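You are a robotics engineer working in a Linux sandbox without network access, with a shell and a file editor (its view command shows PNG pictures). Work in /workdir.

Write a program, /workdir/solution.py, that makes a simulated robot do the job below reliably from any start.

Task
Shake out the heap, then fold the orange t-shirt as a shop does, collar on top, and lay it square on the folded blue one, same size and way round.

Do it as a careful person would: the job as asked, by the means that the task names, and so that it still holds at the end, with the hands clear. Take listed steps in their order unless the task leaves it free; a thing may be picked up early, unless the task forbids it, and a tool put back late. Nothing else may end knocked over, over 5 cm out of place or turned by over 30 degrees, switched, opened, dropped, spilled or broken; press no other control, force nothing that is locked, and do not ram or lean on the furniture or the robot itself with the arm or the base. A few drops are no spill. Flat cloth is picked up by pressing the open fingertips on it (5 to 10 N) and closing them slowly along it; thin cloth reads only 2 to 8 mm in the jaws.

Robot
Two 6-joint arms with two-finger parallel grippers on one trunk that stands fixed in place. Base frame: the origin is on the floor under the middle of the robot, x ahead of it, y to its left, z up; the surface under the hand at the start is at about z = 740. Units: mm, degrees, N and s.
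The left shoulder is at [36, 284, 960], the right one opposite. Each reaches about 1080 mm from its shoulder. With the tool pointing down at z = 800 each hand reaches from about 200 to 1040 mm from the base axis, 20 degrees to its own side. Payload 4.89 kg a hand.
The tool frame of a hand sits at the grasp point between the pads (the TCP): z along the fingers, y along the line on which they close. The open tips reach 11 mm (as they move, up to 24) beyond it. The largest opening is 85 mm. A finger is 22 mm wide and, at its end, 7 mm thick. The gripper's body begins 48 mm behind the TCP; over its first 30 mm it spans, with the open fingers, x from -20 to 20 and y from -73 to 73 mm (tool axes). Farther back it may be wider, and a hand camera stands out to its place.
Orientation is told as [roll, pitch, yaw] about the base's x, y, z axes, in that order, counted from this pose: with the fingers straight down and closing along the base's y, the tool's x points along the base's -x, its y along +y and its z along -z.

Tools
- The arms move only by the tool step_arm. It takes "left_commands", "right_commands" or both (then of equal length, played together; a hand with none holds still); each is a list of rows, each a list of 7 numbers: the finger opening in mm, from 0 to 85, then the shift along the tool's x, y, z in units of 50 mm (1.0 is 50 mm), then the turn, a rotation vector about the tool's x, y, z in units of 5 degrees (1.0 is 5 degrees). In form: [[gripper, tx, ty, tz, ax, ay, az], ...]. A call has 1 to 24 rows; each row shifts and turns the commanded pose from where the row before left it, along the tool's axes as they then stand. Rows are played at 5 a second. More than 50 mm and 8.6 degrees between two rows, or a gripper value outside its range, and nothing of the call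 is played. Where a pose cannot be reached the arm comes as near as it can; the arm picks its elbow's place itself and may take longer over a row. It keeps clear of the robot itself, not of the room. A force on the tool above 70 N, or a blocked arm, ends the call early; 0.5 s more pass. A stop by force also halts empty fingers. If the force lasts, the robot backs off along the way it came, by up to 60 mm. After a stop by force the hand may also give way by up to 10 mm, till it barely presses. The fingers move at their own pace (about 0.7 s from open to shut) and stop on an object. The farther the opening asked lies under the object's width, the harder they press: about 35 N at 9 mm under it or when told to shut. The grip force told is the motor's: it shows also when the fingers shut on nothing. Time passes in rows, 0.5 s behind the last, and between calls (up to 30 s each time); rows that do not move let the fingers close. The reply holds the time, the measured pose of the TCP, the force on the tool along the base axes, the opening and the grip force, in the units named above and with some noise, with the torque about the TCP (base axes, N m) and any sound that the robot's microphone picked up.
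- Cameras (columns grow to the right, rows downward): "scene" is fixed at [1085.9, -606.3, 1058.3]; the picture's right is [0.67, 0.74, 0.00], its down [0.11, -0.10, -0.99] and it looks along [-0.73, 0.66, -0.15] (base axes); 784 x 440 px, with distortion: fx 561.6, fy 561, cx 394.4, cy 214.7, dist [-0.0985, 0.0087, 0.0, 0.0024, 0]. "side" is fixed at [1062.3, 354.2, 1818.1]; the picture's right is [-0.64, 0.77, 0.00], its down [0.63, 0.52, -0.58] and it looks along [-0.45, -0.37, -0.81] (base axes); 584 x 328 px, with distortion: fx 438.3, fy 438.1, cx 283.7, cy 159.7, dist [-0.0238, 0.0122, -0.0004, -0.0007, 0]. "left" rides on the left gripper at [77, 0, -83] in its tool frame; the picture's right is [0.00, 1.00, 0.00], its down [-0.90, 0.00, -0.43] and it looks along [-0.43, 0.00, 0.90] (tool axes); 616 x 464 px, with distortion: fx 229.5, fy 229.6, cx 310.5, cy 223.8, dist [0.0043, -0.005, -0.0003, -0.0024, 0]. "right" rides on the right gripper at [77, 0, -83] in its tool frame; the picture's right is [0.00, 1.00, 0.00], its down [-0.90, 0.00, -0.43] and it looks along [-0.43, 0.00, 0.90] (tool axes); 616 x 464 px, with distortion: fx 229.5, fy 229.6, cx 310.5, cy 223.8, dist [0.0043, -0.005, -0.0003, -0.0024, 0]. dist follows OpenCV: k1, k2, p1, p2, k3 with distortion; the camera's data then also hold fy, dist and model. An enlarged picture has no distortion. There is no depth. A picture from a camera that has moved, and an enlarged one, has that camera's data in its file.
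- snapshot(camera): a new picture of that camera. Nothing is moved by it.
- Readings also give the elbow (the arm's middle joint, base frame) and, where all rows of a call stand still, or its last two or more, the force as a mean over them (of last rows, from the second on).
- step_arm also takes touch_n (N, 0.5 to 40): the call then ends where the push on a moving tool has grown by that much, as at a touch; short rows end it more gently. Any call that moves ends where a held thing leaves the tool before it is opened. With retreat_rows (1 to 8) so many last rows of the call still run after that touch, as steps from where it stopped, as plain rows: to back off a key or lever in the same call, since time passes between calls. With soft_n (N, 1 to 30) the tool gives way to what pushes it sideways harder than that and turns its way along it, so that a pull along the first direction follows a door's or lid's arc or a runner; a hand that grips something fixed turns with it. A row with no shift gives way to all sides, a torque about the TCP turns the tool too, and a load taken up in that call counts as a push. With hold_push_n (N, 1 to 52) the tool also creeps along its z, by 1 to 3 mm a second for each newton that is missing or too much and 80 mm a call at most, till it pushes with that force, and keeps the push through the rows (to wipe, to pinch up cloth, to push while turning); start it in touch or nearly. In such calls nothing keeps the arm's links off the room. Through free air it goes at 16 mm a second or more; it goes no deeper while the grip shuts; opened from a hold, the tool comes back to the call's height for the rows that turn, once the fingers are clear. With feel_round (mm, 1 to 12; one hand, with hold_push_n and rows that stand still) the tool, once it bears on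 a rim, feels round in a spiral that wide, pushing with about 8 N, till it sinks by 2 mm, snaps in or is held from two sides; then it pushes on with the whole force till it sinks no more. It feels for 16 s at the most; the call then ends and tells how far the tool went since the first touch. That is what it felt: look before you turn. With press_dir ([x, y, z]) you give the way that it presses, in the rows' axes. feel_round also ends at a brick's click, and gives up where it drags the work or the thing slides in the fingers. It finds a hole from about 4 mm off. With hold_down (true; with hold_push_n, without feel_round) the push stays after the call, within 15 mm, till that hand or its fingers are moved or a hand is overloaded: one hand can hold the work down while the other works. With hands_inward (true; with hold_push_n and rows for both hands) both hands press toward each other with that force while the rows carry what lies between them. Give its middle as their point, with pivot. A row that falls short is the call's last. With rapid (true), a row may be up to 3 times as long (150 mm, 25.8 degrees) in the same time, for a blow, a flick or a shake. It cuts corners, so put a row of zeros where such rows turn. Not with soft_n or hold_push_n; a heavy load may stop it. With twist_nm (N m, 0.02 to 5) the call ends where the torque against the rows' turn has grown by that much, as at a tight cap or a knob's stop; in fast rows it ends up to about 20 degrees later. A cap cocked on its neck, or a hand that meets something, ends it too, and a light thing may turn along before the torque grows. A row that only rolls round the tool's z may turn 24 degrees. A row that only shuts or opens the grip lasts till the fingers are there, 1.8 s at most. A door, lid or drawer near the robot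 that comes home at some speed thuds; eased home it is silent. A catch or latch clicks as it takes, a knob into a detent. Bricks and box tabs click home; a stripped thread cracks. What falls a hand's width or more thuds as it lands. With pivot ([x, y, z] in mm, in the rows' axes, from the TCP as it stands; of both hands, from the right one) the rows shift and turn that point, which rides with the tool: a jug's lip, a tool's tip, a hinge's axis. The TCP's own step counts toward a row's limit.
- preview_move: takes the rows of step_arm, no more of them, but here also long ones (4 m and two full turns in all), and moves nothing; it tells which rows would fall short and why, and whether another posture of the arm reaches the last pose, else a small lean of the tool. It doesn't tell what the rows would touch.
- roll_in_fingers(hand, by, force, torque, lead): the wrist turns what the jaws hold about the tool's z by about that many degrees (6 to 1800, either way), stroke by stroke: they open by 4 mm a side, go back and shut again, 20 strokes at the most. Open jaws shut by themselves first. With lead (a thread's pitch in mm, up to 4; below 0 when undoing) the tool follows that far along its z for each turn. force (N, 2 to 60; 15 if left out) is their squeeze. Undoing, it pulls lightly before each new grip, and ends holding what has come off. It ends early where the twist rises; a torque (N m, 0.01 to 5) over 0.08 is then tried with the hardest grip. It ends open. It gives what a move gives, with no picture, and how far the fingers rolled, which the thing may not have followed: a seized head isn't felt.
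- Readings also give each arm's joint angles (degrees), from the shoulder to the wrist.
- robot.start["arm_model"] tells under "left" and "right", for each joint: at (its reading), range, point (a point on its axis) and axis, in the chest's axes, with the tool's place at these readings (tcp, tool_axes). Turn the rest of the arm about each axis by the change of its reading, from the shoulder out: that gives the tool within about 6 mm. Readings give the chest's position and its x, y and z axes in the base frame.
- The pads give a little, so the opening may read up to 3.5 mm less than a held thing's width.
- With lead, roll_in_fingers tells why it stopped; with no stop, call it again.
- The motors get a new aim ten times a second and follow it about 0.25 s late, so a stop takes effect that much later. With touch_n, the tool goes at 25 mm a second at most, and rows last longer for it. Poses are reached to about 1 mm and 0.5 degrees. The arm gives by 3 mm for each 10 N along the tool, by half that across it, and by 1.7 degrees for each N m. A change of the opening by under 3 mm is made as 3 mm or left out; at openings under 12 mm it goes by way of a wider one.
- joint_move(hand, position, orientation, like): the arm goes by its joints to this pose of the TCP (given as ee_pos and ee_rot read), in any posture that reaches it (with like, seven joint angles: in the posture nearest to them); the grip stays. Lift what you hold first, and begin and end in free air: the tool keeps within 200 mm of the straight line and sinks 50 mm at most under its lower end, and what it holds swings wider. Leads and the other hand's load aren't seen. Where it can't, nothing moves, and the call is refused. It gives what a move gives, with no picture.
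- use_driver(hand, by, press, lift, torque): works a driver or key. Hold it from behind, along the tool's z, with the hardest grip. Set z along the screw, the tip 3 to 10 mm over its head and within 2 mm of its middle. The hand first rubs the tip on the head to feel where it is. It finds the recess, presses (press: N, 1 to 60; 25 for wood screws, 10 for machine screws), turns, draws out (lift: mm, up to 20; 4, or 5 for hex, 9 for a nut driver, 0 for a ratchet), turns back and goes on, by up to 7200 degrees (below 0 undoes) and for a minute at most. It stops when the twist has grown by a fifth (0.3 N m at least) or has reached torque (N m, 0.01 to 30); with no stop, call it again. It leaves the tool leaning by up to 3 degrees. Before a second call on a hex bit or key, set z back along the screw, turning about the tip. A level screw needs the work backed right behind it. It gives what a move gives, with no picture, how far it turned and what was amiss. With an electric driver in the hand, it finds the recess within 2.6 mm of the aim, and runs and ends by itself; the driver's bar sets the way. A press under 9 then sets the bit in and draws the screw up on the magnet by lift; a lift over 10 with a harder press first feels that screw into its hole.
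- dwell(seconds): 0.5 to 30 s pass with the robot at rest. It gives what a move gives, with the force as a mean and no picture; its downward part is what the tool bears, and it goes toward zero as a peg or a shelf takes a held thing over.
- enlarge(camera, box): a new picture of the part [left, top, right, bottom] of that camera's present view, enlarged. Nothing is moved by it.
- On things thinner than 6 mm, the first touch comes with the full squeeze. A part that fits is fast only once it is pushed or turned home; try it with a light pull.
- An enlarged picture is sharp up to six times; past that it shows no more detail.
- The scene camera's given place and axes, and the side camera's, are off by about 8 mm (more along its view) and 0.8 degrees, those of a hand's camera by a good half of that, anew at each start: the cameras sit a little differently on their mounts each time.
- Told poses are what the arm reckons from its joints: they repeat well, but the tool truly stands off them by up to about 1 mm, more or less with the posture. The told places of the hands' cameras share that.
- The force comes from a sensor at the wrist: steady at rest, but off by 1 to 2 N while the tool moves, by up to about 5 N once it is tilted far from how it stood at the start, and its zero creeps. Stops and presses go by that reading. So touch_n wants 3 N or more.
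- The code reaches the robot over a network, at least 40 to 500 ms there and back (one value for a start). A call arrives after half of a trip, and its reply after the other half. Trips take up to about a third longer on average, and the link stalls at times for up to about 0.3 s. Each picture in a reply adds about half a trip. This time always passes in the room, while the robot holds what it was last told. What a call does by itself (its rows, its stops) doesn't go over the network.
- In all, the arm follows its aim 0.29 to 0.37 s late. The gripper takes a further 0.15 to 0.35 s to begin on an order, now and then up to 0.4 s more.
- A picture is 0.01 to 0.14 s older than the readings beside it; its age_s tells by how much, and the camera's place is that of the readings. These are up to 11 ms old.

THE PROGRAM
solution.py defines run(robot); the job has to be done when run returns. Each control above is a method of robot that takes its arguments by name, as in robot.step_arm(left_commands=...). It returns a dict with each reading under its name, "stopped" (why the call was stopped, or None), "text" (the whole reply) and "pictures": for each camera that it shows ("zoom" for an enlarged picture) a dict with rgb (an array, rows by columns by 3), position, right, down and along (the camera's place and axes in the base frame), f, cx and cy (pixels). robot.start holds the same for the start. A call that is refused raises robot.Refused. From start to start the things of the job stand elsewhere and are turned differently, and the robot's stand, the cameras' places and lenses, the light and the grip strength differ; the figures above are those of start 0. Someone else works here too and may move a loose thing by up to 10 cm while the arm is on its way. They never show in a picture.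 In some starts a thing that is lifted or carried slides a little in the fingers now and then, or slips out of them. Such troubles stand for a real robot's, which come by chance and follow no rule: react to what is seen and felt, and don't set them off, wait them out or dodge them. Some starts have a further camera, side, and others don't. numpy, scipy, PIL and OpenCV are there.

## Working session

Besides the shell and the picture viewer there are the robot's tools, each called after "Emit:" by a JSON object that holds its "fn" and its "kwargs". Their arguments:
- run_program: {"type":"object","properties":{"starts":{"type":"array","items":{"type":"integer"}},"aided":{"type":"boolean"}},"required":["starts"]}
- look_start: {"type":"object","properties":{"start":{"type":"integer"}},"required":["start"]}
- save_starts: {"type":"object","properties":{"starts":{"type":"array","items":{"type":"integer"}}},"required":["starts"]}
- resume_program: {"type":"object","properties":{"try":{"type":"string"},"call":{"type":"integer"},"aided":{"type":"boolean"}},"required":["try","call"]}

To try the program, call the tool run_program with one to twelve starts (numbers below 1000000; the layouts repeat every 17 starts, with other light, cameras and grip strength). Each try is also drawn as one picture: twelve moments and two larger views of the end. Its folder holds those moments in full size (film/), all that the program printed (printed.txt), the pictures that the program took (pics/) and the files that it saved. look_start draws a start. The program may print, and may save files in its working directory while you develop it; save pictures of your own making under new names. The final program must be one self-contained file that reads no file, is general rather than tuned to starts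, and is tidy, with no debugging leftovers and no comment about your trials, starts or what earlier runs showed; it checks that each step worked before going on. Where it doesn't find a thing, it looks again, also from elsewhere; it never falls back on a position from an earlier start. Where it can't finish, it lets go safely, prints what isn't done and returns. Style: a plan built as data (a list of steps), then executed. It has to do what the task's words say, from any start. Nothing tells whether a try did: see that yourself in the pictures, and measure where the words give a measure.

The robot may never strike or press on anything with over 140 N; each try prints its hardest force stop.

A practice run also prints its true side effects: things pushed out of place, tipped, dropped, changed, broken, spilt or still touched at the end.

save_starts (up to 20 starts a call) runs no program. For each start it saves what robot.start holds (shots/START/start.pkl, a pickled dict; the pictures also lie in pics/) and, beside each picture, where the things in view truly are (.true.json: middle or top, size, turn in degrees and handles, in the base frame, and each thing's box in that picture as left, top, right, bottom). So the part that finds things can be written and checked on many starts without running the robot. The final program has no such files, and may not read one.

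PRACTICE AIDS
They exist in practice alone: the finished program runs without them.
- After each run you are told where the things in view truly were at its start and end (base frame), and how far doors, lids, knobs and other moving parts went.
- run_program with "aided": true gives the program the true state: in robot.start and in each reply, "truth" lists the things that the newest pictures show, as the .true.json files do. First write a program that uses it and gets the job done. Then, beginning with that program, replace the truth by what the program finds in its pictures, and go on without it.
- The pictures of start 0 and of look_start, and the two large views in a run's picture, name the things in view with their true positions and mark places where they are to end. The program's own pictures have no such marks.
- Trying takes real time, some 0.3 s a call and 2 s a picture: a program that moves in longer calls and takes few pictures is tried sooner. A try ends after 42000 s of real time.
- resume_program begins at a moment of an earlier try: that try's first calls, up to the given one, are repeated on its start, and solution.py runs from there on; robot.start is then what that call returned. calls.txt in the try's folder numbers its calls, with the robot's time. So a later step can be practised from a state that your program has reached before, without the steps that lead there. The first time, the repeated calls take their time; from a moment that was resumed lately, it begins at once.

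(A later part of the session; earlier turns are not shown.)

```bash
cd /workdir && cat s/b_vision.py
```

```text
# ---------------------------------------------------------------- pictures

def camera_axes(picture):
    return np.array([picture["right"], picture["down"], picture["along"]], float).T


def lens_of(picture):
    K = np.array([[picture["f"], 0, picture["cx"]], [0, picture.get("fy", picture["f"]), picture["cy"]], [0, 0, 1.0]])
    return K, np.zeros(5) if picture.get("dist") is None else np.array(picture["dist"], float)


def corrected(picture, error, table=0.0):
    """The picture with its camera put right by a mount error (shift, turn), its height counted from the table."""
    axes = camera_axes(picture)
    right, down, ahead = (axes @ turned(error[3:])).T
    position = vec(*picture["position"]) + axes @ error[:3] - table * UP
    return dict(picture, position=position, right=right, down=down, along=ahead)


def pixels(picture, points):
    K, (k1, k2, p1, p2, k3) = lens_of(picture)
    q = (points - picture["position"]) @ camera_axes(picture)
    x, y = (np.clip(q[..., i] / np.maximum(q[..., 2], 1e-3), -3, 3) for i in (0, 1))
    r2 = x * x + y * y
    radial = 1 + k1 * r2 + k2 * r2 ** 2 + k3 * r2 ** 3
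    u = K[0, 0] * (x * radial + 2 * p1 * x * y + p2 * (r2 + 2 * x * x)) + K[0, 2]
    v = K[1, 1] * (y * radial + p1 * (r2 + 2 * y * y) + 2 * p2 * x * y) + K[1, 2]
    return np.where(r2 < 3.2, u, -1e4).astype("f4"), v.astype("f4")


def mount_errors(shots):
    """How each hand's camera sits off its told place, from the points that pictures (hand, picture) share."""
    sift = cv2.SIFT_create(1500, contrastThreshold=0.015, enable_precise_upscale=True)
    found = []
    for _, picture in shots:
        keys, looks = sift.detectAndCompute(cv2.cvtColor(picture["rgb"], cv2.COLOR_RGB2GRAY), None)
        xy = cv2.undistortPoints(np.array([[key.pt] for key in keys]), *lens_of(picture))[:, 0]
        found.append((np.c_[xy, np.ones(len(xy))], looks))
    pairs = []
    for i, j in itertools.combinations(range(len(shots)), 2):
        nearest = cv2.BFMatcher().knnMatch(found[i][1], found[j][1], k=2)
        good = [first for first, second in nearest if first.distance < 0.8 * second.distance]
        pairs.append((i, j, found[i][0][[m.queryIdx for m in good]], found[j][0][[m.trainIdx for m in good]]))

    def by_hand(errors):
        return dict(zip(SIDE, errors.reshape(2, 6)))

    def meetings(errors):
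        """For each pair of rays: their miss in pixels, how far off and how high they meet, that height in pixels."""
        pictures = [corrected(picture, by_hand(errors)[hand]) for hand, picture in shots]
        rows = []
        for i, j, a, b in pairs:
            p, q = pictures[i], pictures[j]
            a, b, base = a @ camera_axes(p).T, b @ camera_axes(q).T, q["position"] - p["position"]
            normal = np.cross(a, b)
            size = np.maximum(np.linalg.norm(normal, axis=1), 1e-5)
            s, t = ((np.cross(base, ray) * normal).sum(1) / size ** 2 for ray in (b, a))
            scale = p["f"] / np.maximum(abs(s + t) / 2, 1)
            z = p["position"][2] + s * a[:, 2]
            rows.append(np.c_[normal @ base / size * scale, np.minimum(s, t), z, z * scale * size / (a * a).sum(1)])
        return np.vstack(rows).T

    def residuals(errors, true, floor):
        miss, _, _, off_floor = meetings(errors)
        return np.r_[miss[true] / 0.8, off_floor[floor] / 1.6, errors / usual]

    errors, usual = np.zeros(12), np.tile([4, 4, 4, 0.45, 0.45, 0.45], 2)
    for gate in (8.0, 3.0, 1.5):
        miss, far, z, off_floor = meetings(errors)
        true = (abs(miss) < gate) & (far > 200) & (z > -150)
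        floor = true & (abs(off_floor) < gate) & (z < 100)
        errors = least_squares(residuals, errors, loss="soft_l1", x_scale=usual, args=(true, floor)).x
    return by_hand(errors)


def morph(mask, operation, radius):
    disc = cv2.getStructuringElement(cv2.MORPH_ELLIPSE, (2 * int(radius) + 1,) * 2)
    return cv2.morphologyEx(mask.astype("u1"), operation, disc) > 0


def largest(mask):
    """The largest patch of a mask, with its holes filled."""
    rings = cv2.findContours(mask.astype("u1"), cv2.RETR_EXTERNAL, cv2.CHAIN_APPROX_NONE)[0]
    patch = np.zeros(mask.shape, "u1")
    if rings:
        cv2.drawContours(patch, [max(rings, key=cv2.contourArea)], 0, 1, -1)
    return patch > 0


class TopView:
    """A picture redrawn as a map of the level z around a middle, with its colours sorted."""

    def __init__(self, picture, middle, half, z, cell=1.0):
        self.picture, self.corner, self.z, self.cell = picture, middle - half, z, cell
        steps = np.arange(0, 2 * half, cell)
        self.places = self.corner + np.stack(np.meshgrid(steps, steps), -1)
        rgb, self.seen = self.redrawn(picture, z)
        tone = np.log(cv2.GaussianBlur(rgb, (0, 0), 0.8) + 8)
        red, blue = tone[..., 0] - tone[..., 1], tone[..., 2] - tone[..., 1]
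        self.orange = self.seen & (red > 0.3) & (red + blue > -0.13)
        self.blue = self.seen & (blue > 0.14) & (red < -0.08)
        self.table = self.seen & (red + blue < -0.18) & (red < -0.04)

    def redrawn(self, picture, z):
        u, v = pixels(picture, np.dstack([self.places, np.full(self.places.shape[:2], z)]))
        rows, columns = picture["rgb"].shape[:2]
        seen = (u > 0) & (u < columns - 1) & (v > 0) & (v < picture.get("clear_rows", rows) - 1)
        return cv2.remap(picture["rgb"], u, v, cv2.INTER_LINEAR).astype("f4"), seen

    def value(self, field, places):
        cells = np.rint((places - self.corner) / self.cell).astype(int).clip(0, len(field) - 1)
        return field[cells[..., 1], cells[..., 0]]

    def heights(self, other, levels):
        """For each cell, the level at which the grain of this picture and of another one agree best."""
        def blur(field, size):
            return cv2.GaussianBlur(field, (0, 0), size / self.cell)

        def grain(picture, z):
            grey = np.log(self.redrawn(picture, z)[0] + 8).sum(2)
            return blur(grey, 1) - blur(grey, 5)

        def agreement(a, b):
            return blur(a * b, 7) / np.sqrt(blur(a * a, 7) * blur(b * b, 7) + 1e-12)

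        return levels[np.argmax([agreement(grain(self.picture, z), grain(other, z)) for z in levels], 0)]


def mostly(views, colour):
    return sum(getattr(view, colour) * 2 - view.seen for view in views) > 0


def table_top(views):
    top = largest(morph(mostly(views, "table"), cv2.MORPH_OPEN, 2)).astype("u1")
    if not top.any():
        raise Missed("the table is not in view")
    return cv2.fillConvexPoly(top, cv2.convexHull(cv2.findNonZero(top)), 1) > 0


def room(view, mask):
    """For each cell, how far it lies within the mask."""
    return view.cell * cv2.distanceTransform(np.pad(mask, 1).astype("u1"), cv2.DIST_L2, 5)[1:-1, 1:-1]


Corner = namedtuple("Corner", "place inward angle crispness index")
Box = namedtuple("Box", "frame long wide")


class Outline:
    """The outline of the largest patch of one colour in a top view; a print on the cloth belongs to it."""

    def __init__(self, view, colour):
        colour = morph(colour, cv2.MORPH_OPEN, 2)
        self.view = view
        self.mask = largest(colour | morph(largest(colour), cv2.MORPH_CLOSE, 14) & ~view.table)
        self.area = self.mask.sum() * view.cell ** 2
        if self.area < 5000:
            raise Missed("the cloth is not in view")
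        self.print_area = (self.mask & ~morph(colour, cv2.MORPH_DILATE, 2)).sum() * view.cell ** 2
        self.whole = not (self.mask & morph(~np.pad(view.seen[1:-1, 1:-1], 1), cv2.MORPH_DILATE, 3)).any()
        cells = cv2.findContours(self.mask.astype("u1"), cv2.RETR_EXTERNAL, cv2.CHAIN_APPROX_NONE)[0][0][::-1, 0]
        ring = view.corner + view.cell * (cells + np.roll(cells, 1, 0) + np.roll(cells, -1, 0)) / 3
        run = np.r_[0, np.linalg.norm(np.diff(ring, axis=0), axis=1).cumsum()]
        self.ring = np.stack([np.interp(np.arange(run[-1]), run, xy) for xy in ring.T], 1)  # anticlockwise, each mm
        self.middle = (self.ring.min(0) + self.ring.max(0)) / 2

    def extent(self, frame, near=0.0, within=np.inf):
        """From where to where the cloth reaches along the frame's a, within so much of b = near."""
        a, b = frame.local(self.ring).T
        a = a[abs(b - near) <= within]
        if not len(a):
            raise Spoilt("the cloth does not lie where it should")
        return vec(a.min(), a.max())

    def sides(self, frame, a, within=8.0):
        """The b of the cloth's right and left edge at this a."""
        return self.extent(frame.moved(angle=90), -a, within)

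    def corners(self):
        """The outline's corners. Those of the garment are crisp; where it is only bent over they are round."""
        def opening(span):
            back, on = (unit(np.roll(self.ring, k, 0) - self.ring) for k in (span, -span))
            angle = np.degrees(np.arctan2(on[:, 0] * back[:, 1] - on[:, 1] * back[:, 0], (on * back).sum(1))) % 360
            return angle, unit(back + on)

        (close, _), (wide, inward) = opening(7), opening(24)
        both = close + wide
        peaks = (wide < 135) & (both <= np.min([np.roll(both, k) for k in range(-20, 21)], 0))
        crisp = np.clip((150 - close) / 45, 0, 1) * np.clip((close - wide - 70) / -45, 0, 1)
        return [Corner(self.ring[i], inward[i], wide[i], crisp[i], i) for i in np.flatnonzero(peaks)]

    def hem(self):
        """A frame in the middle of the hem, heading away from the shirt, and the hem's length; or None.

        The hem is a straight edge of its length between two corners."""
        best, least = None, np.inf
        for p, q in itertools.permutations(self.corners(), 2):
            span = length(q.place - p.place)
            frame = Frame((p.place + q.place) / 2, heading(q.place - p.place) - 90)
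            edge = np.roll(self.ring, -p.index, 0)[:(q.index - p.index) % len(self.ring)]
            bow = abs(frame.local(edge)[:, 0]).max()
            doubt = abs(span - HEM) / 30 + bow / 15 + (abs(p.angle - 90) + abs(q.angle - 90)) / 60
            if HEM - 40 < span < HEM + 18 and bow < 22 and len(edge) < 1.15 * span and doubt < least:
                best, least = (frame, span), doubt
        return best

    def box(self, near=None):
        """The tightest box, headed near a heading or else along its longer sides."""
        middle, size, angle = cv2.minAreaRect(self.ring.astype("f4"))
        quarter = int(size[1] > size[0]) if near is None else round(wrap(near - angle) / 90)
        return Box(Frame(middle, angle + 90 * quarter), size[quarter % 2], size[1 - quarter % 2])

    def collar_box(self):
        """The box of a folded shirt, headed to the collar: neck and shoulders leave that end less full."""
        frame, long, wide = self.box()
        a = frame.local(self.view.places[self.mask])[:, 0]
        fuller_ahead = (a > long / 2 - 22).sum() > (a < 22 - long / 2).sum()
        return Box(frame.moved(angle=180 * fuller_ahead), long, wide)

    def lies_as_in(self, view):
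        """Whether a later view of a part of the shirt shows its edges in the same places."""
        before = self.view.value(self.mask, view.places)
        gone = morph(before, cv2.MORPH_ERODE, 10) & view.table
        come = ~morph(before, cv2.MORPH_DILATE, 10) & view.orange
        return (gone | come).sum() * view.cell ** 2 < 250
```

```bash
cd /workdir && cat s/c_arms.py
```

```text
# ---------------------------------------------------------------- the arms

# A point on a hand's way; what is None stays as it was. The stride is the way made in one row.
Way = namedtuple("Way", "place R opening stride", defaults=(None, None, None, SLOW))
REST = {}


def both(way):
    return dict.fromkeys(SIDE, way)


def parked(hand):
    return Way(vec(420, 600 * SIDE[hand], 420), tool(0), OPEN, FAST)


def abreast(frame, z, half, opening=None, stride=SLOW, pitches=None):
    """The hands to both sides of a frame's origin, their jaws closing along its heading.

    Unless pitches are given, they stand as upright as the room between the arms allows."""
    for option in [pitches] if pitches else [(pitch, pitch) for pitch in range(0, 31, 6)]:
        ways = {hand: Way(at(frame.point(0, side * half), z), tool(frame.heading - 90 * side, pitch), opening, stride)
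                for (hand, side), pitch in zip(SIDE.items(), option)}
        if pitches or gap({hand: within_reach(hand, way.place, way.R) for hand, way in ways.items()}) > 42:
            break
    return ways


def close_abreast(frame, z, half, wished=(0, 0), most=64):
    """The pitches nearest to the wished ones with which two hands close together reach and keep clear."""
    def poses(pitches):
        return abreast(frame, z, half, pitches=pitches)

    def within(hand):
        misfit = {pitch: abs(np.clip(s, MOST_BENT, MOST_STRETCHED - 4) - s) for pitch in range(-20, most + 1, 2)
                  for s in [stretch(hand, *poses((pitch, pitch))[hand][:2])]}
        return [pitch for pitch in misfit if misfit[pitch] == min(misfit.values())]

    options = sorted(itertools.product(*map(within, SIDE)), key=lambda pitches: length(vec(*pitches) - wished))
    return next((pitches for pitches in options if gap(poses(pitches)) > 38), max(options, key=sum))


def tip_setback(opening):
    """How far the open finger tips stand behind the place where they shut."""
    return 57.0 - math.sqrt(57.0 ** 2 - (opening / 2 - 6) ** 2)


class Arms:
    def __init__(self, robot):
        self.robot, self.reading, self.table = robot, robot.start, TABLE
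        self.holding = set()
        self.aim = {hand: Way(*self.pose(hand), OPEN) for hand in SIDE}
        self.wished = {hand: self.aim[hand].R for hand in SIDE}

    def pose(self, hand):
        turn = Rotation.from_euler("xyz", self.reading[hand + "_ee_rot"], degrees=True)
        R = turn.as_matrix() @ tool(0)
        return vec(*self.reading[hand + "_ee_pos"]) + TIPS * R[:, 2] - self.table * UP, R

    def take_bearings(self):
        self.aim = {hand: Way(*self.pose(hand), self.aim[hand].opening) for hand in SIDE}

    def place(self, hand):
        return self.aim[hand].place

    def rows(self, start, end):
        """One row of step_arm, from one way point to the next."""
        shift = end.place - TIPS * end.R[:, 2] - start.place + TIPS * start.R[:, 2]
        return [float(v) for v in (end.opening, *(shift @ start.R / 50), *(turn_between(start.R, end.R) / 5))]

    def leg(self, begin, start, end, stride, rapid):
        """The way points from start to end, so close together that each makes a row."""
        def between(hand, share):
            (p, R, _, _), (q, S, opening, _) = start[hand], end[hand]
            return Way(*within_reach(hand, p + share * (q - p), R @ turned(share * turn_between(R, S))), opening)

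        def short(row):
            return length(row[1:4]) * 50 <= stride and length(row[4:]) * 5 <= (25 if rapid else 8.4)

        fewest = max(length(end[hand].place - start[hand].place) for hand in SIDE) // stride
        for count in range(max(int(fewest), 1), 80):
            points = [{hand: between(hand, k / count) for hand in SIDE} for k in range(1, count + 1)]
            if all(short(self.rows(a[hand], b[hand])) for a, b in zip([begin] + points, points) for hand in SIDE):
                return points
        raise Spoilt("the arms have no smooth way there")

    def move(self, *stations, **options):
        """Pass the stations (hand: Way) in turn. True if a touch that was asked for ended the move."""
        rapid = any(way.stride > SLOW for station in stations for way in station.values())
        points, now = [self.aim], {hand: self.aim[hand]._replace(R=self.wished[hand]) for hand in SIDE}
        for station in stations:
            then = {hand: Way(*(old if new is None else new for old, new in zip(now[hand], station.get(hand, Way()))))
                    for hand in SIDE}
            stride = min((way.stride for way in station.values()), default=SLOW)
            points += self.leg(points[-1], now, then, stride, rapid)
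            now = then
        self.wished = {hand: now[hand].R for hand in SIDE}
        for first in range(0, len(points) - 1, 24):
            if self.play(points[first:first + 25], rapid=rapid, **options):
                return True
        return False

    def play(self, points, **options):
        commands = {hand + "_commands": [self.rows(a[hand], b[hand]) for a, b in zip(points, points[1:])]
                    for hand in SIDE}
        self.reading = self.robot.step_arm(**commands, **options)
        self.aim, stopped = points[-1], self.reading["stopped"]
        lost = {hand for hand in self.holding if self.reading[hand + "_grip_width"] < EMPTY}
        off = max(length(self.pose(hand)[0] - self.place(hand)) for hand in SIDE)
        if stopped or off > 15:
            self.take_bearings()
            self.wished = {hand: self.aim[hand].R for hand in SIDE}
        if lost:
            self.holding -= lost
            raise Slipped("the cloth slipped out of the fingers")
        if stopped and "touch_n" in options:
            return True
        if stopped or off > 15:
            raise Spoilt(f"the arms did not get there ({stopped or 'out of reach'})")
        return False

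    def lift(self, z):
        return {hand: Way(at(self.place(hand), max(self.place(hand)[2], z)), stride=FAST) for hand in SIDE}

    def feel(self, hand, grip, opening, start):
        """Lower a hand until it touches, and tell the height of what it touched."""
        R, setback = tool(grip.yaw, grip.pitch), tip_setback(opening)
        self.move({hand: Way(at(grip.place, start), R, opening, FAST)})
        if not self.move({hand: Way(at(grip.place, -45), stride=6)}, touch_n=6):
            raise Missed("the fingers found nothing to touch")
        felt = self.pose(hand)[0][2] + setback - 11 * abs(R[2, 0])
        self.move({hand: Way(at(grip.place, felt + 45))})
        return felt

    def hover(self, grips, opening):
        over = {hand: Way(at(g.place, 150), tool(g.yaw, g.pitch), opening, FAST) for hand, g in grips.items()}
        self.move(self.lift(170), {hand: over.get(hand) or parked(hand) for hand in SIDE}, REST)
        self.take_bearings()

    def pinch(self, grips, opening, floor):
        """From over the grips, press the open finger tips on the cloth and shut them along the level floor."""
        def station(z, jaws, stride=SLOW):
            return {hand: Way(at(g.place, floor + z + 8 * abs(tool(g.yaw, g.pitch)[2, 0])), None, jaws, stride)
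                    for hand, g in grips.items()}

        self.move(station(45, opening, 60), station(11, opening), station(-tip_setback(opening), opening),
                  station(0, SHUT), REST)
        if any(self.reading[hand + "_grip_width"] < EMPTY for hand in grips):
            self.move(station(0, opening), station(60, opening))
            raise Missed("the fingers shut on nothing")
        self.holding = set(grips)

    def release(self, *stations):
        self.holding = set()
        self.move(*stations)


# ---------------------------------------------------------------- the hands' cameras

SURVEY_POSES = [((480, 230, 490), -75, 0), ((400, 300, 410), 50, 0), ((560, 220, 510), 0, -8)]
SURVEY_SHIFTS = [(0, -60, 0), (90, 110, 0), (60, -220, 0)]


def view_pose(hand, middle, height):
    """The pose in which a hand's camera has a place in the middle of its clear rows, as steeply as it can."""
    yaw = heading(middle - SHOULDER[hand][:2])
    for back in range(0, 600, 15):
        R = tool(yaw, math.degrees(math.atan2(back, height)) - 7.5)
        p = at(middle - back * along(yaw), height) - R @ LENS
        if stretch(hand, p, R) <= MOST_STRETCHED - 18:
            break
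    return p, R


class Eyes:
    def __init__(self, robot, arms):
        self.robot, self.arms = robot, arms
        self.errors, self.shots, self.surveys = None, [], 0

    def right(self, hand, picture):
        return corrected(picture, self.errors[hand], self.arms.table)

    def snapshot(self, hand):
        return dict(self.robot.snapshot(camera=hand)["pictures"][hand], clear_rows=CLEAR_ROWS)

    def glance(self, hand, middle, half, z):
        """What a hand's camera shows of a place from where it is."""
        return TopView(self.right(hand, self.snapshot(hand)), middle, half, z)

    def survey(self):
        """Take pictures of the whole table, each time from somewhere else."""
        shift, self.shots = SURVEY_SHIFTS[self.surveys % len(SURVEY_SHIFTS)], []
        self.surveys += 1
        for place, yaw, pitch in SURVEY_POSES:
            self.arms.move(self.arms.lift(170), {hand: Way(vec(1, side, 1) * place + shift, tool(side * yaw, pitch),
                                                           OPEN, FAST) for hand, side in SIDE.items()}, REST)
            self.shots += [(hand, self.snapshot(hand)) for hand in SIDE]
        if self.errors is None:
            self.errors = mount_errors([(hand, self.robot.start["pictures"][hand]) for hand in SIDE] + self.shots)

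    def maps(self, z):
        return [TopView(self.right(*shot), vec(700, -50), 850, z, cell=5.0) for shot in self.shots]

    def pictures(self, middle, height, count=1):
        """Enlarged pictures of a place, the last one from right above and any others from beside that."""
        hand = min(SIDE, key=lambda hand: abs(length(middle - SHOULDER[hand][:2]) - 520))
        p, R = view_pose(hand, middle, height)
        taken = []
        for beside in range(count - 1, -1, -1):
            way = Way(p + beside * 0.2 * height * R[:, 1], R, OPEN, FAST)
            self.arms.move(self.arms.lift(170), {other: way if other == hand else parked(other) for other in SIDE}, REST)
            zoom = self.robot.enlarge(camera=hand, box=[136, 0, 480, CLEAR_ROWS])["pictures"]["zoom"]
            taken.append(self.right(hand, zoom))
        return taken

    def find(self, colour, z):
        """Where the survey shows the largest patch of a colour on the table."""
        maps = self.maps(z)
        patch = largest(morph(mostly(maps, colour) & table_top(self.maps(0)), cv2.MORPH_OPEN, 2))
        if not patch.any():
            raise Missed(f"no {colour} shirt is in view")
        return maps[0].places[patch].mean(0)

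    def outline(self, colour, middle, height, z, measure=False):
        """The outline of a colour near a place, drawn at level z or, with measure, at the level that it lies on."""
        for attempt in range(4):
            pictures = self.pictures(middle, height, 1 + measure)
            view = TopView(pictures[-1], middle, 0.6 * height, z)
            try:
                outline = Outline(view, getattr(view, colour))
            except Missed:
                self.survey()
                middle = self.find(colour, z)
                continue
            if outline.whole or attempt == 3:
                break
            middle, height = outline.middle, min(height + 90, 700)
        else:
            raise Missed(f"no {colour} shirt is in view")
        if measure:
            coarse = TopView(pictures[-1], outline.middle, 130, z, cell=1.5)
            levels = coarse.heights(pictures[0], np.arange(-10.0, 130, 2))
            view = TopView(pictures[-1], middle, 0.6 * height, np.median(levels[getattr(coarse, colour)]))
            outline = Outline(view, getattr(view, colour))
        return outline
```

```bash
cd /workdir && sed -n 1,330p s/d_job.py
```

```text
# ---------------------------------------------------------------- where to work

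# In the work frame, whose a runs from the collar to the hem: the outline (a, b) of the spread shirt,
# the places of its cuffs when it is first laid down, and where the left and the right hand pinch it.
FOOTPRINT = np.array([(a, side * b) for side in (1, -1) for a, b in
                      [(208, 0), (208, 162), (0, 162), (-55, 225), (-120, 235), (-170, 180), (-222, 60)]], float)
CUFFS = vec((-170, 228), (-170, -228))
PINCHES = [((180, 145), (-105, 220)), ((180, -145), (-105, -220)), ((195, 63), (195, -63))]


def awkwardness(frame):
    total = (frame.heading - 45) ** 2 / 10
    for left, right in PINCHES:
        for hand, grip in facing({"left": frame.point(*left), "right": frame.point(*right)}).items():
            s = stretch(hand, at(grip.place, 0), tool(grip.yaw))
            total += (s - np.clip(s, 300, 770)) ** 2 / 100
    return total


def beside(box, places):
    """How far places lie outside a box; below 0 they are inside."""
    return (abs(box.frame.local(places)) - vec(box.long, box.wide) / 2).max(-1)


def work_frame(view, free, pile):
    """The frame in which the spread shirt has room (free: a map of that) and both hands reach all of it."""
    options = []
    for origin in view.places[::2, ::2][(free[::2, ::2] > 160) & (view.places[::2, ::2, 0] < 800)]:
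        for angle in range(30, 60, 5):
            frame = Frame(origin, angle)
            outline, cuffs = (origin + points @ np.array([frame.ahead, frame.left]) for points in (FOOTPRINT, CUFFS))
            margin = min(view.value(free, outline).min(), beside(pile, np.vstack([outline, cuffs])).min() - 25)
            if margin > 4:
                options.append((max(35 - margin, 0) ** 2 / 15 + awkwardness(frame), frame))
    if not options:
        raise Missed("the table has no room for the shirt")
    return min(options, key=lambda option: option[0])[1]


class Job:
    """The robot and what it knows of the scene."""

    def __init__(self, robot):
        self.arms = Arms(robot)
        self.eyes = Eyes(robot, self.arms)
        self.map = self.on_table = None  # a top view, and how far each cell of it lies from the table's edge
        self.pile = self.pile_top = None  # the blue shirt's box and height
        self.work = self.axis = None  # frames: the work place, and the hem of the spread shirt
        self.top = None  # the a of the collar in the hem's frame
        self.sought = self.seen = None  # where and how to look for the shirt, and its outline if that is up to date
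        self.by_the_cuffs = False  # whether the shirt was last laid down by its cuffs
        self.misses = 0

    def expect(self, middle, height=640, z=3):
        self.sought, self.seen = (middle, height, z), None

    def lift_off(self):
        """The whole shirt is about to leave its place, for the work place."""
        self.axis, self.by_the_cuffs = None, False
        self.expect(self.work.origin)

    def shirt(self):
        if self.seen is None:
            self.seen = self.eyes.outline("orange", *self.sought)
        return self.seen

    def measure_pile(self, middle):
        blue = self.eyes.outline("blue", middle, 440, 50, measure=True)
        box = blue.collar_box()
        if not (blue.whole and blue.area > 0.85 * box.long * box.wide and 0.6 < box.wide / box.long < 0.95):
            raise Missed("the blue shirt does not show as a whole")
        self.pile = Box(box.frame, box.long + 2 * SOFT_EDGE, box.wide + 2 * SOFT_EDGE)
        self.pile_top = blue.view.z + SOFT_EDGE

    def take(self, grips, opening, floor=-1.0):
        """Pinch the shirt if it still lies as it was seen; after a miss, wider and a little harder."""
        if grips is None:
            raise Spoilt("the hands cannot reach the cloth")
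        shirt, self.seen = self.seen, None
        opening += 6 * self.misses
        self.arms.hover(grips, opening)
        for hand, grip in grips.items():
            if self.misses < 2 and not shirt.lies_as_in(self.eyes.glance(hand, grip.place, 60, shirt.view.z)):
                raise Missed("the shirt has been moved")
        self.arms.pinch(grips, opening, floor - self.misses)

    def let_go(self):
        """Trail what a hand still holds out over the work place, and leave both hands open above the table."""
        arms, self.seen = self.arms, None
        hand = min(arms.holding, default=None)
        arms.holding &= {hand}
        arms.move({other: Way(opening=40) for other in SIDE if other != hand}, REST)
        if hand is not None:
            self.lift_off()
            R = tool(self.work.heading - 90 * SIDE[hand])

            def way(a, z, stride=SLOW):
                return {hand: Way(at(self.work.point(a, 30 * SIDE[hand]), z), R, stride=stride)}

            arms.move(arms.lift(430), {other: parked(other) for other in SIDE if other != hand})
            arms.move(way(150, 460, 80), *(way(150, z, FAST) for z in SHAKE))
            arms.move(way(-60, 170), way(-200, 15))
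            arms.release({hand: Way(opening=45)})
        arms.move(arms.lift(170))


# ---------------------------------------------------------------- ways of moving cloth

SHAKE = (450, 340, 340, 450, 450, 340, 340, 430)
PARCEL_HALF = 63.0  # half the distance between the hands on the folded shirt


def swing(begin, end, heights):
    """Frames with their heights on the way from one frame to another, turning by little each time."""
    turn = wrap(end.heading - begin.heading)
    for share in np.linspace(0, 1, int(abs(turn) // 35) + 2)[1:]:
        yield (Frame(begin.origin + share * (end.origin - begin.origin), begin.heading + share * turn),
               np.interp(share, (0, 1), heights))


def held_line(arms):
    """The frame between the two hands, and half their distance."""
    left, right = (arms.place(hand)[:2] for hand in SIDE)
    return Frame((left + right) / 2, heading(right - left) + 90), length(right - left) / 2


def lay_down(job, frame, half, way, opening):
    """Lay the hanging shirt out along a way of points (a, z), and leave it."""
    job.arms.move(*(abreast(frame.moved(a), z, half) for a, z in way))
    job.arms.release(both(Way(opening=opening)), abreast(frame.moved(way[-1][0]), 65, half + 8))


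def fold_over(arms, landings, bow, roll, opening):
    """Carry the pinched edge in an arc to its landings (hand: place), and stroke it flat with open fingers.

    If a hand loses the cloth on the way up, the other one lays its part back."""
    starts = {hand: (arms.place(hand)[:2], arms.wished[hand]) for hand in landings}

    def station(share, beyond=0.0, up=0.0, roll=roll, jaws=None):
        ways = {}
        for hand, (start, R) in starts.items():
            way, turn = landings[hand][:2] - start, math.pi * share
            place = start + way * (1 - math.cos(turn)) / 2 + beyond * unit(way)
            z = bow * length(way) / 2 * math.sin(turn) + share * landings[hand][2] + up
            rolled = math.degrees(math.asin(-R[:2, 2] @ unit(way)))
            ways[hand] = Way(at(place, z), lean(R, -way, (roll - rolled) * max(share - 0.3, 0) / 0.7), jaws)
        return ways

    try:
        arms.move(*(station(k / 8) for k in range(1, 6)))
    except Slipped:
        arms.move(station(2 / 8), station(1 / 8), station(0, up=5))
        arms.release(station(0, up=5, jaws=30), station(0, up=60))
        raise Missed("the cloth slipped out of the fingers") from None
    try:
        arms.move(*(station(k / 8) for k in range(6, 9)))
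    except Slipped:
        arms.move(station(1))
    stroke = [station(1, beyond, up, roll / 3) for beyond, up in ((15, -2), (42, -3), (42, 60))]
    arms.release(station(1, jaws=opening), *stroke)


def side_places(job, side):
    """Where to pinch one side of the spread shirt: near the hem, and where the sleeve stands out most."""
    shirt = job.shirt()
    a, b = job.axis.local(shirt.view.places[shirt.mask]).T
    upper = a < -200
    sleeve = a[upper & (side * b > (side * b)[upper].max() - 20)].mean()
    return {hand: job.axis.point(a, side * ((side * shirt.sides(job.axis, a, 10)).max() - inset))
            for hand, a, inset in (("left", -22, 13), ("right", sleeve, 17))}


def side_grips(job, places):
    """Grips on all these places (hand: place) at once, or else on the last one with either hand; or None."""
    yaws = {"left": job.axis.heading + 180, "right": job.axis.heading}
    ways = [places] + [{hand: list(places.values())[-1]} for hand in ("right", "left")]
    options = (pinch_grips({hand: Grip(place, yaws[hand], 0) for hand, place in way.items()}) for way in ways)
    return next(filter(None, options), None)


def corner_grips(job):
    """Grips on two corners that lie on the bare table, or None.

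    The cuffs are best, where they can be told; else the crisper and the further apart the better."""
    shirt = job.shirt()
    axis = job.axis or (shirt.hem() or [None])[0]

    def merit(corner):
        a, b = axis.local(corner.place) if axis else (0, 0)
        return corner.crispness + 2 * (a < -200 and abs(b) > 0.58 * HEM)

    corners = [(corner.place + 19 * corner.inward, merit(corner)) for corner in shirt.corners()]
    corners = [(p, merit) for p, merit in corners if beside(job.pile, p) > 30 and job.map.value(job.on_table, p) > 10]
    pairs = [(p_merit + q_merit + length(q - p) / 300, p, q) for (p, p_merit), (q, q_merit)
             in itertools.permutations(corners, 2) if length(q - p) > 140 and abs(wrap(heading(q - p) + 80)) <= 90]
    options = (pinch_grips(facing({"left": p, "right": q})) for _, p, q in sorted(pairs, key=lambda pair: -pair[0]))
    return next(filter(None, options), None)


def fetch(job):
    """Pinch the shirt with one hand, wherever that is clear of the pile's rim and of the table's edge."""
    shirt = job.shirt()
    corners = sorted(shirt.corners(), key=lambda corner: -corner.crispness)
    inside = shirt.view.places[::20, ::20][room(shirt.view, shirt.mask)[::20, ::20] > 20]
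    for place in [corner.place + 22 * corner.inward for corner in corners] + list(inside):
        if -35 < beside(job.pile, place) < 55 or job.map.value(job.on_table, place) < 25:
            continue
        for hand in sorted(SIDE, key=lambda hand: abs(length(place - SHOULDER[hand][:2]) - 520)):
            grips = pinch_grips({hand: Grip(place, heading(place - SHOULDER[hand][:2]), 0)})
            if grips:
                job.seen = None
                job.arms.hover(grips, 45)
                job.arms.pinch(grips, 45, job.arms.feel(hand, grips[hand], 45, 140) - 4)
                return
    raise Missed("no hand reaches the shirt")


def parcel_way(frame, z, wished):
    """A station for the hands on the folded shirt; both give way where one of them does not reach."""
    pitches = close_abreast(frame, z, PARCEL_HALF, wished)
    ways = abreast(frame, z, PARCEL_HALF, pitches=pitches)
    shift = sum(within_reach(hand, way.place, way.R)[0] - way.place for hand, way in ways.items())
    return abreast(Frame(frame.origin + shift[:2], frame.heading), z, PARCEL_HALF, pitches=pitches)


def parcel_grips(frame, wished):
    pitches = close_abreast(frame, 0, PARCEL_HALF, wished, most=MOST_PITCH)
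    return pinch_grips({hand: Grip(frame.point(0, side * PARCEL_HALF), frame.heading - 90 * side, pitch)
                        for (hand, side), pitch in zip(SIDE.items(), pitches)})


def follow_pile(job):
    """From where the hands are, see whether the pile has been moved, and take its new place if so."""
    views = [job.eyes.glance(hand, job.pile.frame.origin, 280, job.pile_top - SOFT_EDGE) for hand in SIDE]
    try:
        box = Outline(views[0], views[0].blue | views[1].blue).box(job.pile.frame.heading)
    except Missed:
        return
    now = job.pile._replace(frame=box.frame)
    if misfit(job, box, 2 * SOFT_EDGE) < 10 and misplacement(now, job.pile) > 15:
        job.pile = now


def misplacement(box, pile):
    """How far the edges of a box lie off those of the pile, at the worst corner."""
    return max(abs(pile.frame.local(box.frame.point(a * box.long / 2, b * box.wide / 2))
                   - vec(a * pile.long, b * pile.wide) / 2).max() for a in (1, -1) for b in (1, -1))


def carry_to_pile(job, edge, to_collar, floor, long):
    """Pinch the folded shirt at its fold (edge), hang it collar down and lay it out over the pile.

    The collar lies ahead of that frame (to_collar 1) or behind it (-1)."""
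    arms, end = job.arms, 22 - long / 2
    pitches = close_abreast(job.pile.frame.moved(end), job.pile_top, PARCEL_HALF, (6, 16), most=MOST_PITCH)
    job.take(parcel_grips(edge, pitches), 50, floor + 3)
    job.expect(job.pile.frame.origin, 450, job.pile_top + 12)
    lifting = [(edge.moved(to_collar * a), floor + z) for a, z in ((40, 110), (130, 210), (150, 270))]
    beyond = job.pile.frame.moved(job.pile.long / 2 + 45)
    crossing = swing(lifting[-1][0], beyond, (job.pile_top + 245,) * 2)
    arms.move(*(parcel_way(frame, z, pitches) for frame, z in [*lifting, *crossing]))
    follow_pile(job)

    def station(a, z):
        return parcel_way(job.pile.frame.moved(a), job.pile_top + z, pitches)

    arms.move(station(job.pile.long / 2 + 45, 185), station(end + 115, 140), station(end + 38, 60), station(end, 13))
    arms.release(both(Way(opening=36)), station(end - 18, 27), station(end - 18, 100))


# ---------------------------------------------------------------- the steps

def look_round(job):
    """Find the table, the pile, the heap and a place to work."""
    arms, eyes = job.arms, job.eyes
    eyes.survey()
    maps = eyes.maps(0)
    bare = maps[0].places[room(maps[0], mostly(maps, "table")) > 80]
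    spot = min(bare, key=lambda place: length(place - SHOULDER["right"][:2] - 520 * along(20)), default=None)
    if spot is None:
        raise Missed("no bare part of the table is in view")
    arms.hover({"right": Grip(spot, 0, 0)}, 30)
    arms.table += arms.feel("right", Grip(spot, 0, 0), 30, 45)
    arms.take_bearings()

    job.measure_pile(eyes.find("blue", 50))
    maps = eyes.maps(0)
    top = table_top(maps)
    job.map, job.on_table = maps[0], room(maps[0], top)
    things = morph(~np.any([view.table | view.orange for view in maps], 0), cv2.MORPH_OPEN, 2)
    things &= beside(job.pile, job.map.places) > 50
    job.work = work_frame(job.map, room(job.map, top & ~things), job.pile)
    job.expect(eyes.find("orange", 10), 420)


def shake_out(job):
    """Lift the shirt by two corners, draw it taut, shake it and lay it out so that its hem shows."""
    arms, grips = job.arms, corner_grips(job)
    if grips is None:
        fetch(job)
        job.let_go()
        grips = corner_grips(job)
    job.take(grips, 30)
    job.lift_off()
    line, half = held_line(arms)
    aloft = job.work.moved(60)
    arms.move(abreast(line, 80, half, stride=80), *(abreast(*way, half, stride=80) for way in swing(line, aloft, (80, 400))))
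    arms.move(abreast(aloft, 400, 240, stride=10), touch_n=3.5)
    half = held_line(arms)[1] - 10
    arms.move(*(abreast(aloft, z, half, stride=FAST) for z in SHAKE))
    job.by_the_cuffs = half > 0.58 * HEM
    way = [(110, 330), (-70, 120), (-170, 12)] if job.by_the_cuffs else [(-230, 430), (90, 100), (200, 6)]
    lay_down(job, job.work, half, way, 45)
    if job.shirt().hem() is None:
        raise Spoilt("the hem does not show yet")


def lies_flat(shirt):
    """Whether the shirt shows its full width from the hem to the shoulders, and the dip of its neck."""
    if shirt.hem() is None:
        return False
    axis = shirt.hem()[0]
    top = shirt.extent(axis)[0]
    if not LENGTH - 40 < -top < LENGTH + 20:
        return False
    body, arms, shoulders = (abs(vec(*(shirt.sides(axis, a) for a in stations)))
                             for stations in ((-25, -100, -170), (top + 110, top + 160), (top + 55,)))
    return (abs(body - HEM / 2).max() < 15 and arms.min() > HEM / 2 - 15 and shoulders.min() > 0.36 * HEM
            and shirt.extent(axis, 0, 10)[0] > top + 7)
```

```bash
cd /workdir && sed -n 331,800p s/d_job.py; cat s/z_debug.py; cat mk.sh
```

```text
def spread(job):
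    """Lift the shirt by the corners of its hem and draw it out flat over the work place."""
    hem = job.shirt().hem()
    if hem is None:
        raise Spoilt("the hem does not show")
    edge = hem[0].moved(-12, angle=180 * (abs(hem[0].heading) > 100))
    places = {hand: edge.point(0, side * (hem[1] / 2 - 18)) for hand, side in SIDE.items()}
    job.take(pinch_grips(facing(places)), 28)
    a, z = (-175, 335) if job.by_the_cuffs and abs(wrap(edge.heading - job.work.heading)) < 30 else (-220, 430)
    job.lift_off()
    job.arms.move(*(abreast(*way, HEM / 2 - 20) for way in swing(edge, job.work.moved(a), (60, z))))
    lay_down(job, job.work, HEM / 2 - 20, [(90, 100), (200, 4)], 30)
    if not lies_flat(job.shirt()):
        raise Spoilt("the shirt does not lie flat")
    job.axis = job.shirt().hem()[0]
    job.top = job.shirt().extent(job.axis)[0]


def lay_face_down(job):
    """If the print shows, turn the shirt over like a page and spread it again."""
    if job.shirt().print_area < 1200:
        return
    job.take(pinch_grips(facing(side_places(job, 1))), 28)
    job.lift_off()
    line, half = held_line(job.arms)
    across = job.work.moved(job.work.local(line.origin)[0], angle=-90)
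    lay_down(job, across, half, [(-100, 200), (-150, 440), (70, 130), (170, 8)], 30)
    raise Spoilt("the shirt lay face up and has been turned over")


def fold_side(job, side):
    """Fold one side in with its sleeve; what stays outside is pinched again."""
    def fold_line(a):
        """How far out the fold belongs. The hem's end is made narrower, as it will spread under the rest."""
        width = job.pile.wide + np.interp(a, (-300, -20), (-9, -18))
        return width / 2 if side < 0 else job.shirt().sides(job.axis, a, 20)[0] + width + 3

    def outside(place):
        a, b = job.axis.local(place)
        return side * b - fold_line(a)

    def landing(place):
        on_top = 20 + 4 * side if job.axis.local(place)[0] < -200 else 14
        return at(place - side * (2 * outside(place) - 10) * job.axis.left, on_top)

    for rounds_left in (2, 1, 0):
        shirt = job.shirt()
        if abs(shirt.extent(job.axis) - (job.top, 15)).max() > 25:
            raise Spoilt("the shirt has shifted")
        places = {hand: place for hand, place in side_places(job, side).items() if outside(place) > 14}
        grips = places and rounds_left and side_grips(job, places)
        if not grips:
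            break
        landings = {hand: landing(grip.place) for hand, grip in grips.items()}
        job.take(grips, 28)
        fold_over(job.arms, landings, bow=0.9, roll=30, opening=22)
    worst = max(abs((side * shirt.sides(job.axis, a)).max() - fold_line(a)) for a in range(-25, -350, -40))
    if worst > 20:
        raise Spoilt(f"the fold lies {worst:.0f} mm off")


def misfit(job, box, slack=0.0):
    return max(abs(box.long + slack - job.pile.long), abs(box.wide + slack - job.pile.wide))


def fold_hem(job):
    """Fold the hem up to the shoulders."""
    shirt = job.shirt()
    strip, long, _ = shirt.box(job.axis.heading)
    if abs(long + job.top - 15) > 30:
        raise Spoilt("the shirt does not lie as a strip")
    fold = job.pile.long - 5 - long / 2
    end = np.mean([shirt.extent(strip, side * PARCEL_HALF, 10)[1] for side in SIDE.values()]) - 12
    grips = parcel_grips(strip.moved(end), (14, 14))
    job.take(grips, 34, 0.0)
    job.expect(strip.point(fold - job.pile.long / 2), 480, 12)
    fold_over(job.arms, {hand: at(grip.place + (2 * (fold - end) + 38) * strip.ahead, 28) for hand, grip in grips.items()},
              bow=0.85, roll=20, opening=24)
    box = job.shirt().box(strip.heading)
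    if misfit(job, box, 8) > 22 or job.shirt().area < 0.82 * box.long * box.wide:
        raise Spoilt(f"the folded shirt measures {box.long:.0f} by {box.wide:.0f} mm")


def stack(job):
    """Turn the folded shirt over onto the pile."""
    shirt = job.shirt()
    job.measure_pile(job.pile.frame.origin)
    box = shirt.box(job.axis.heading)
    carry_to_pile(job, box.frame.moved(shirt.extent(box.frame, 0, 75)[1] - 13), -1, 0.0, box.long)


def square_up(job):
    """See that the shirt lies square on the pile, collar on top; lay it again where it lies off."""
    for rounds_left in (2, 1, 0):
        shirt = job.shirt()
        box = shirt.box(job.pile.frame.heading)
        off = misplacement(box, job.pile)
        bared = shirt.view.blue & ~morph(shirt.mask, cv2.MORPH_DILATE, 30) & (beside(job.pile, shirt.view.places) < 100)
        if misfit(job, box) > 24 or shirt.print_area < 1200 or shirt.area < 0.8 * box.long * box.wide:
            raise Spoilt(f"the shirt lies untidy on the pile, {box.long:.0f} by {box.wide:.0f} mm")
        if off < 22 and bared.sum() < 500:
            print(f"The shirt lies on the pile: {box.long:.0f} by {box.wide:.0f} mm, its edges within {off:.0f} mm.")
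            return
        edge = box.frame.moved(shirt.extent(box.frame, 0, 75)[0] + 13)
        if off < 22 or not rounds_left or max(beside(job.pile, edge.point(0, b)) for b in (-70, 70)) > 0:
            raise Spoilt("the shirt lies off the pile")
        carry_to_pile(job, edge, 1, job.pile_top, box.long - 12)


# A step that misses is tried again; after three misses, or if it spoils the shirt, the job goes back.
Step = namedtuple("Step", "name action arguments back_to")
PLAN = [
    Step("look round", look_round, (), "look round"),
    Step("shake out the heap", shake_out, (), "shake out the heap"),
    Step("spread the shirt", spread, (), "shake out the heap"),
    Step("lay it face down", lay_face_down, (), "spread the shirt"),
    Step("fold in the far side", fold_side, (-1,), "spread the shirt"),
    Step("fold in the near side", fold_side, (1,), "shake out the heap"),
    Step("fold up the hem", fold_hem, (), "shake out the heap"),
    Step("lay it on the pile", stack, (), "shake out the heap"),
    Step("square it up", square_up, (), "shake out the heap"),
]
MOST_SETBACKS = 16


def run(robot):
    job, names = Job(robot), [step.name for step in PLAN]
    troubles = (Missed, Spoilt, robot.Refused)
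    index = setbacks = 0
    while index < len(PLAN) and setbacks <= MOST_SETBACKS:
        step = PLAN[index]
        try:
            step.action(job, *step.arguments)
            index, job.misses = index + 1, 0
        except troubles as trouble:
            print(f"{step.name}: {trouble}")
            setbacks, job.misses = setbacks + 1, job.misses + 1
            if job.misses == 3 or not isinstance(trouble, Missed):
                index, job.misses = names.index(step.back_to), 0
            for _ in range(3):
                with contextlib.suppress(*troubles):
                    job.let_go()
                    break
    with contextlib.suppress(*troubles):
        job.arms.release(both(Way(opening=OPEN)), job.arms.lift(170), {hand: parked(hand) for hand in SIDE})
    if index < len(PLAN):
        print("Not done: " + ", ".join(names[index:]))
import pickle, time, traceback
_T0 = time.time(); _LOOKS = []; _GL = []
def note(*a):
    open('log.txt', 'a').write(' '.join(str(x) for x in a) + '\n')
def _truth(r, name='orange'):
    for t in r.get('truth') or []:
        if t['name'].startswith(name): return t
_play = Arms.play
def play(self, points, **o):
    try:
        return _play(self, points, **o)
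    finally:
        r = self.reading
        s = f"  {r['time_s']:.0f}s w{time.time()-_T0:.0f} n{len(points)-1} {(r.get('stopped') or '')[:70]}"
        for h in SIDE:
            s += f" |{h[0]} {self.pose(h)[0].round().astype(int).tolist()} {np.round(r[h+'_ee_rot']).astype(int).tolist()} F{np.round(r[h+'_wrist_force']).astype(int).tolist()} w{r[h+'_grip_width']}"
        note(s)
Arms.play = play
_outline = Eyes.outline
def outline(self, colour, *a, **k):
    o = _outline(self, colour, *a, **k)
    p = o.view.picture
    _LOOKS.append(dict(p, position=p['position'] + 740 * UP, colour=colour, z=o.view.z)); pickle.dump(_LOOKS, open('looks.pkl', 'wb'))
    b = o.collar_box(); t = _truth(self.arms.reading, 'orange' if colour == 'orange' else 'folded blue')
    note(f"LOOK {len(_LOOKS)-1} {colour} z {o.view.z:.1f} area {o.area:.0f} print {o.print_area:.0f} whole {o.whole} box {b.frame.origin.round(1)} {b.frame.heading:.1f} {b.long:.0f}x{b.wide:.0f}",
         t and {k: t[k] for k in ('centre', 'yaw', 'corners', 'own_corners', 'neck', 'lies_open', 'top_z') if k in t})
    return o
Eyes.outline = outline
_lies = Outline.lies_as_in
def lies_as_in(self, view):
    before = self.view.value(self.mask, view.places)
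    note('   glance', (morph(before, cv2.MORPH_ERODE, 10) & view.table).sum(), (~morph(before, cv2.MORPH_DILATE, 10) & view.orange).sum(), 'seen', view.seen.mean().round(2))
    return _lies(self, view)
Outline.lies_as_in = lies_as_in
def _wrap(step):
    def action(job, *a):
        note('STEP', step.name)
        try:
            step.action(job, *a)
        except Exception as e:
            note('  TROUBLE', type(e).__name__, e); raise
        if step.action is look_round:
            note('  table', job.arms.table, 'work', job.work.origin, job.work.heading, 'pile', job.pile.frame.origin, job.pile.frame.heading, job.pile[1:], job.pile_top)
            pickle.dump([(h, job.arms.robot.start['pictures'][h]) for h in SIDE] + job.eyes.shots, open('survey.pkl', 'wb'))
        if step.action is fold_side or step.action is spread:
            note('  extent', job.shirt().extent(job.axis).round(), [job.shirt().sides(job.axis, a).round().tolist() for a in (-25, -100, -200, -300, -360)])
    return step._replace(action=action)
PLAN = [_wrap(s) for s in PLAN]
MOST_SETBACKS = 3
#!/bin/bash
# mk.sh [extra files...]
cd /workdir; python - "$@" <<'P'
import sys
parts=[open(f).read().strip('\n') for f in ['s/a_base.py','s/b_vision.py','s/c_arms.py','s/d_job.py']+sys.argv[1:]]
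open('solution.py','w').write('\n\n\n'.join(parts)+'\n')
P
```

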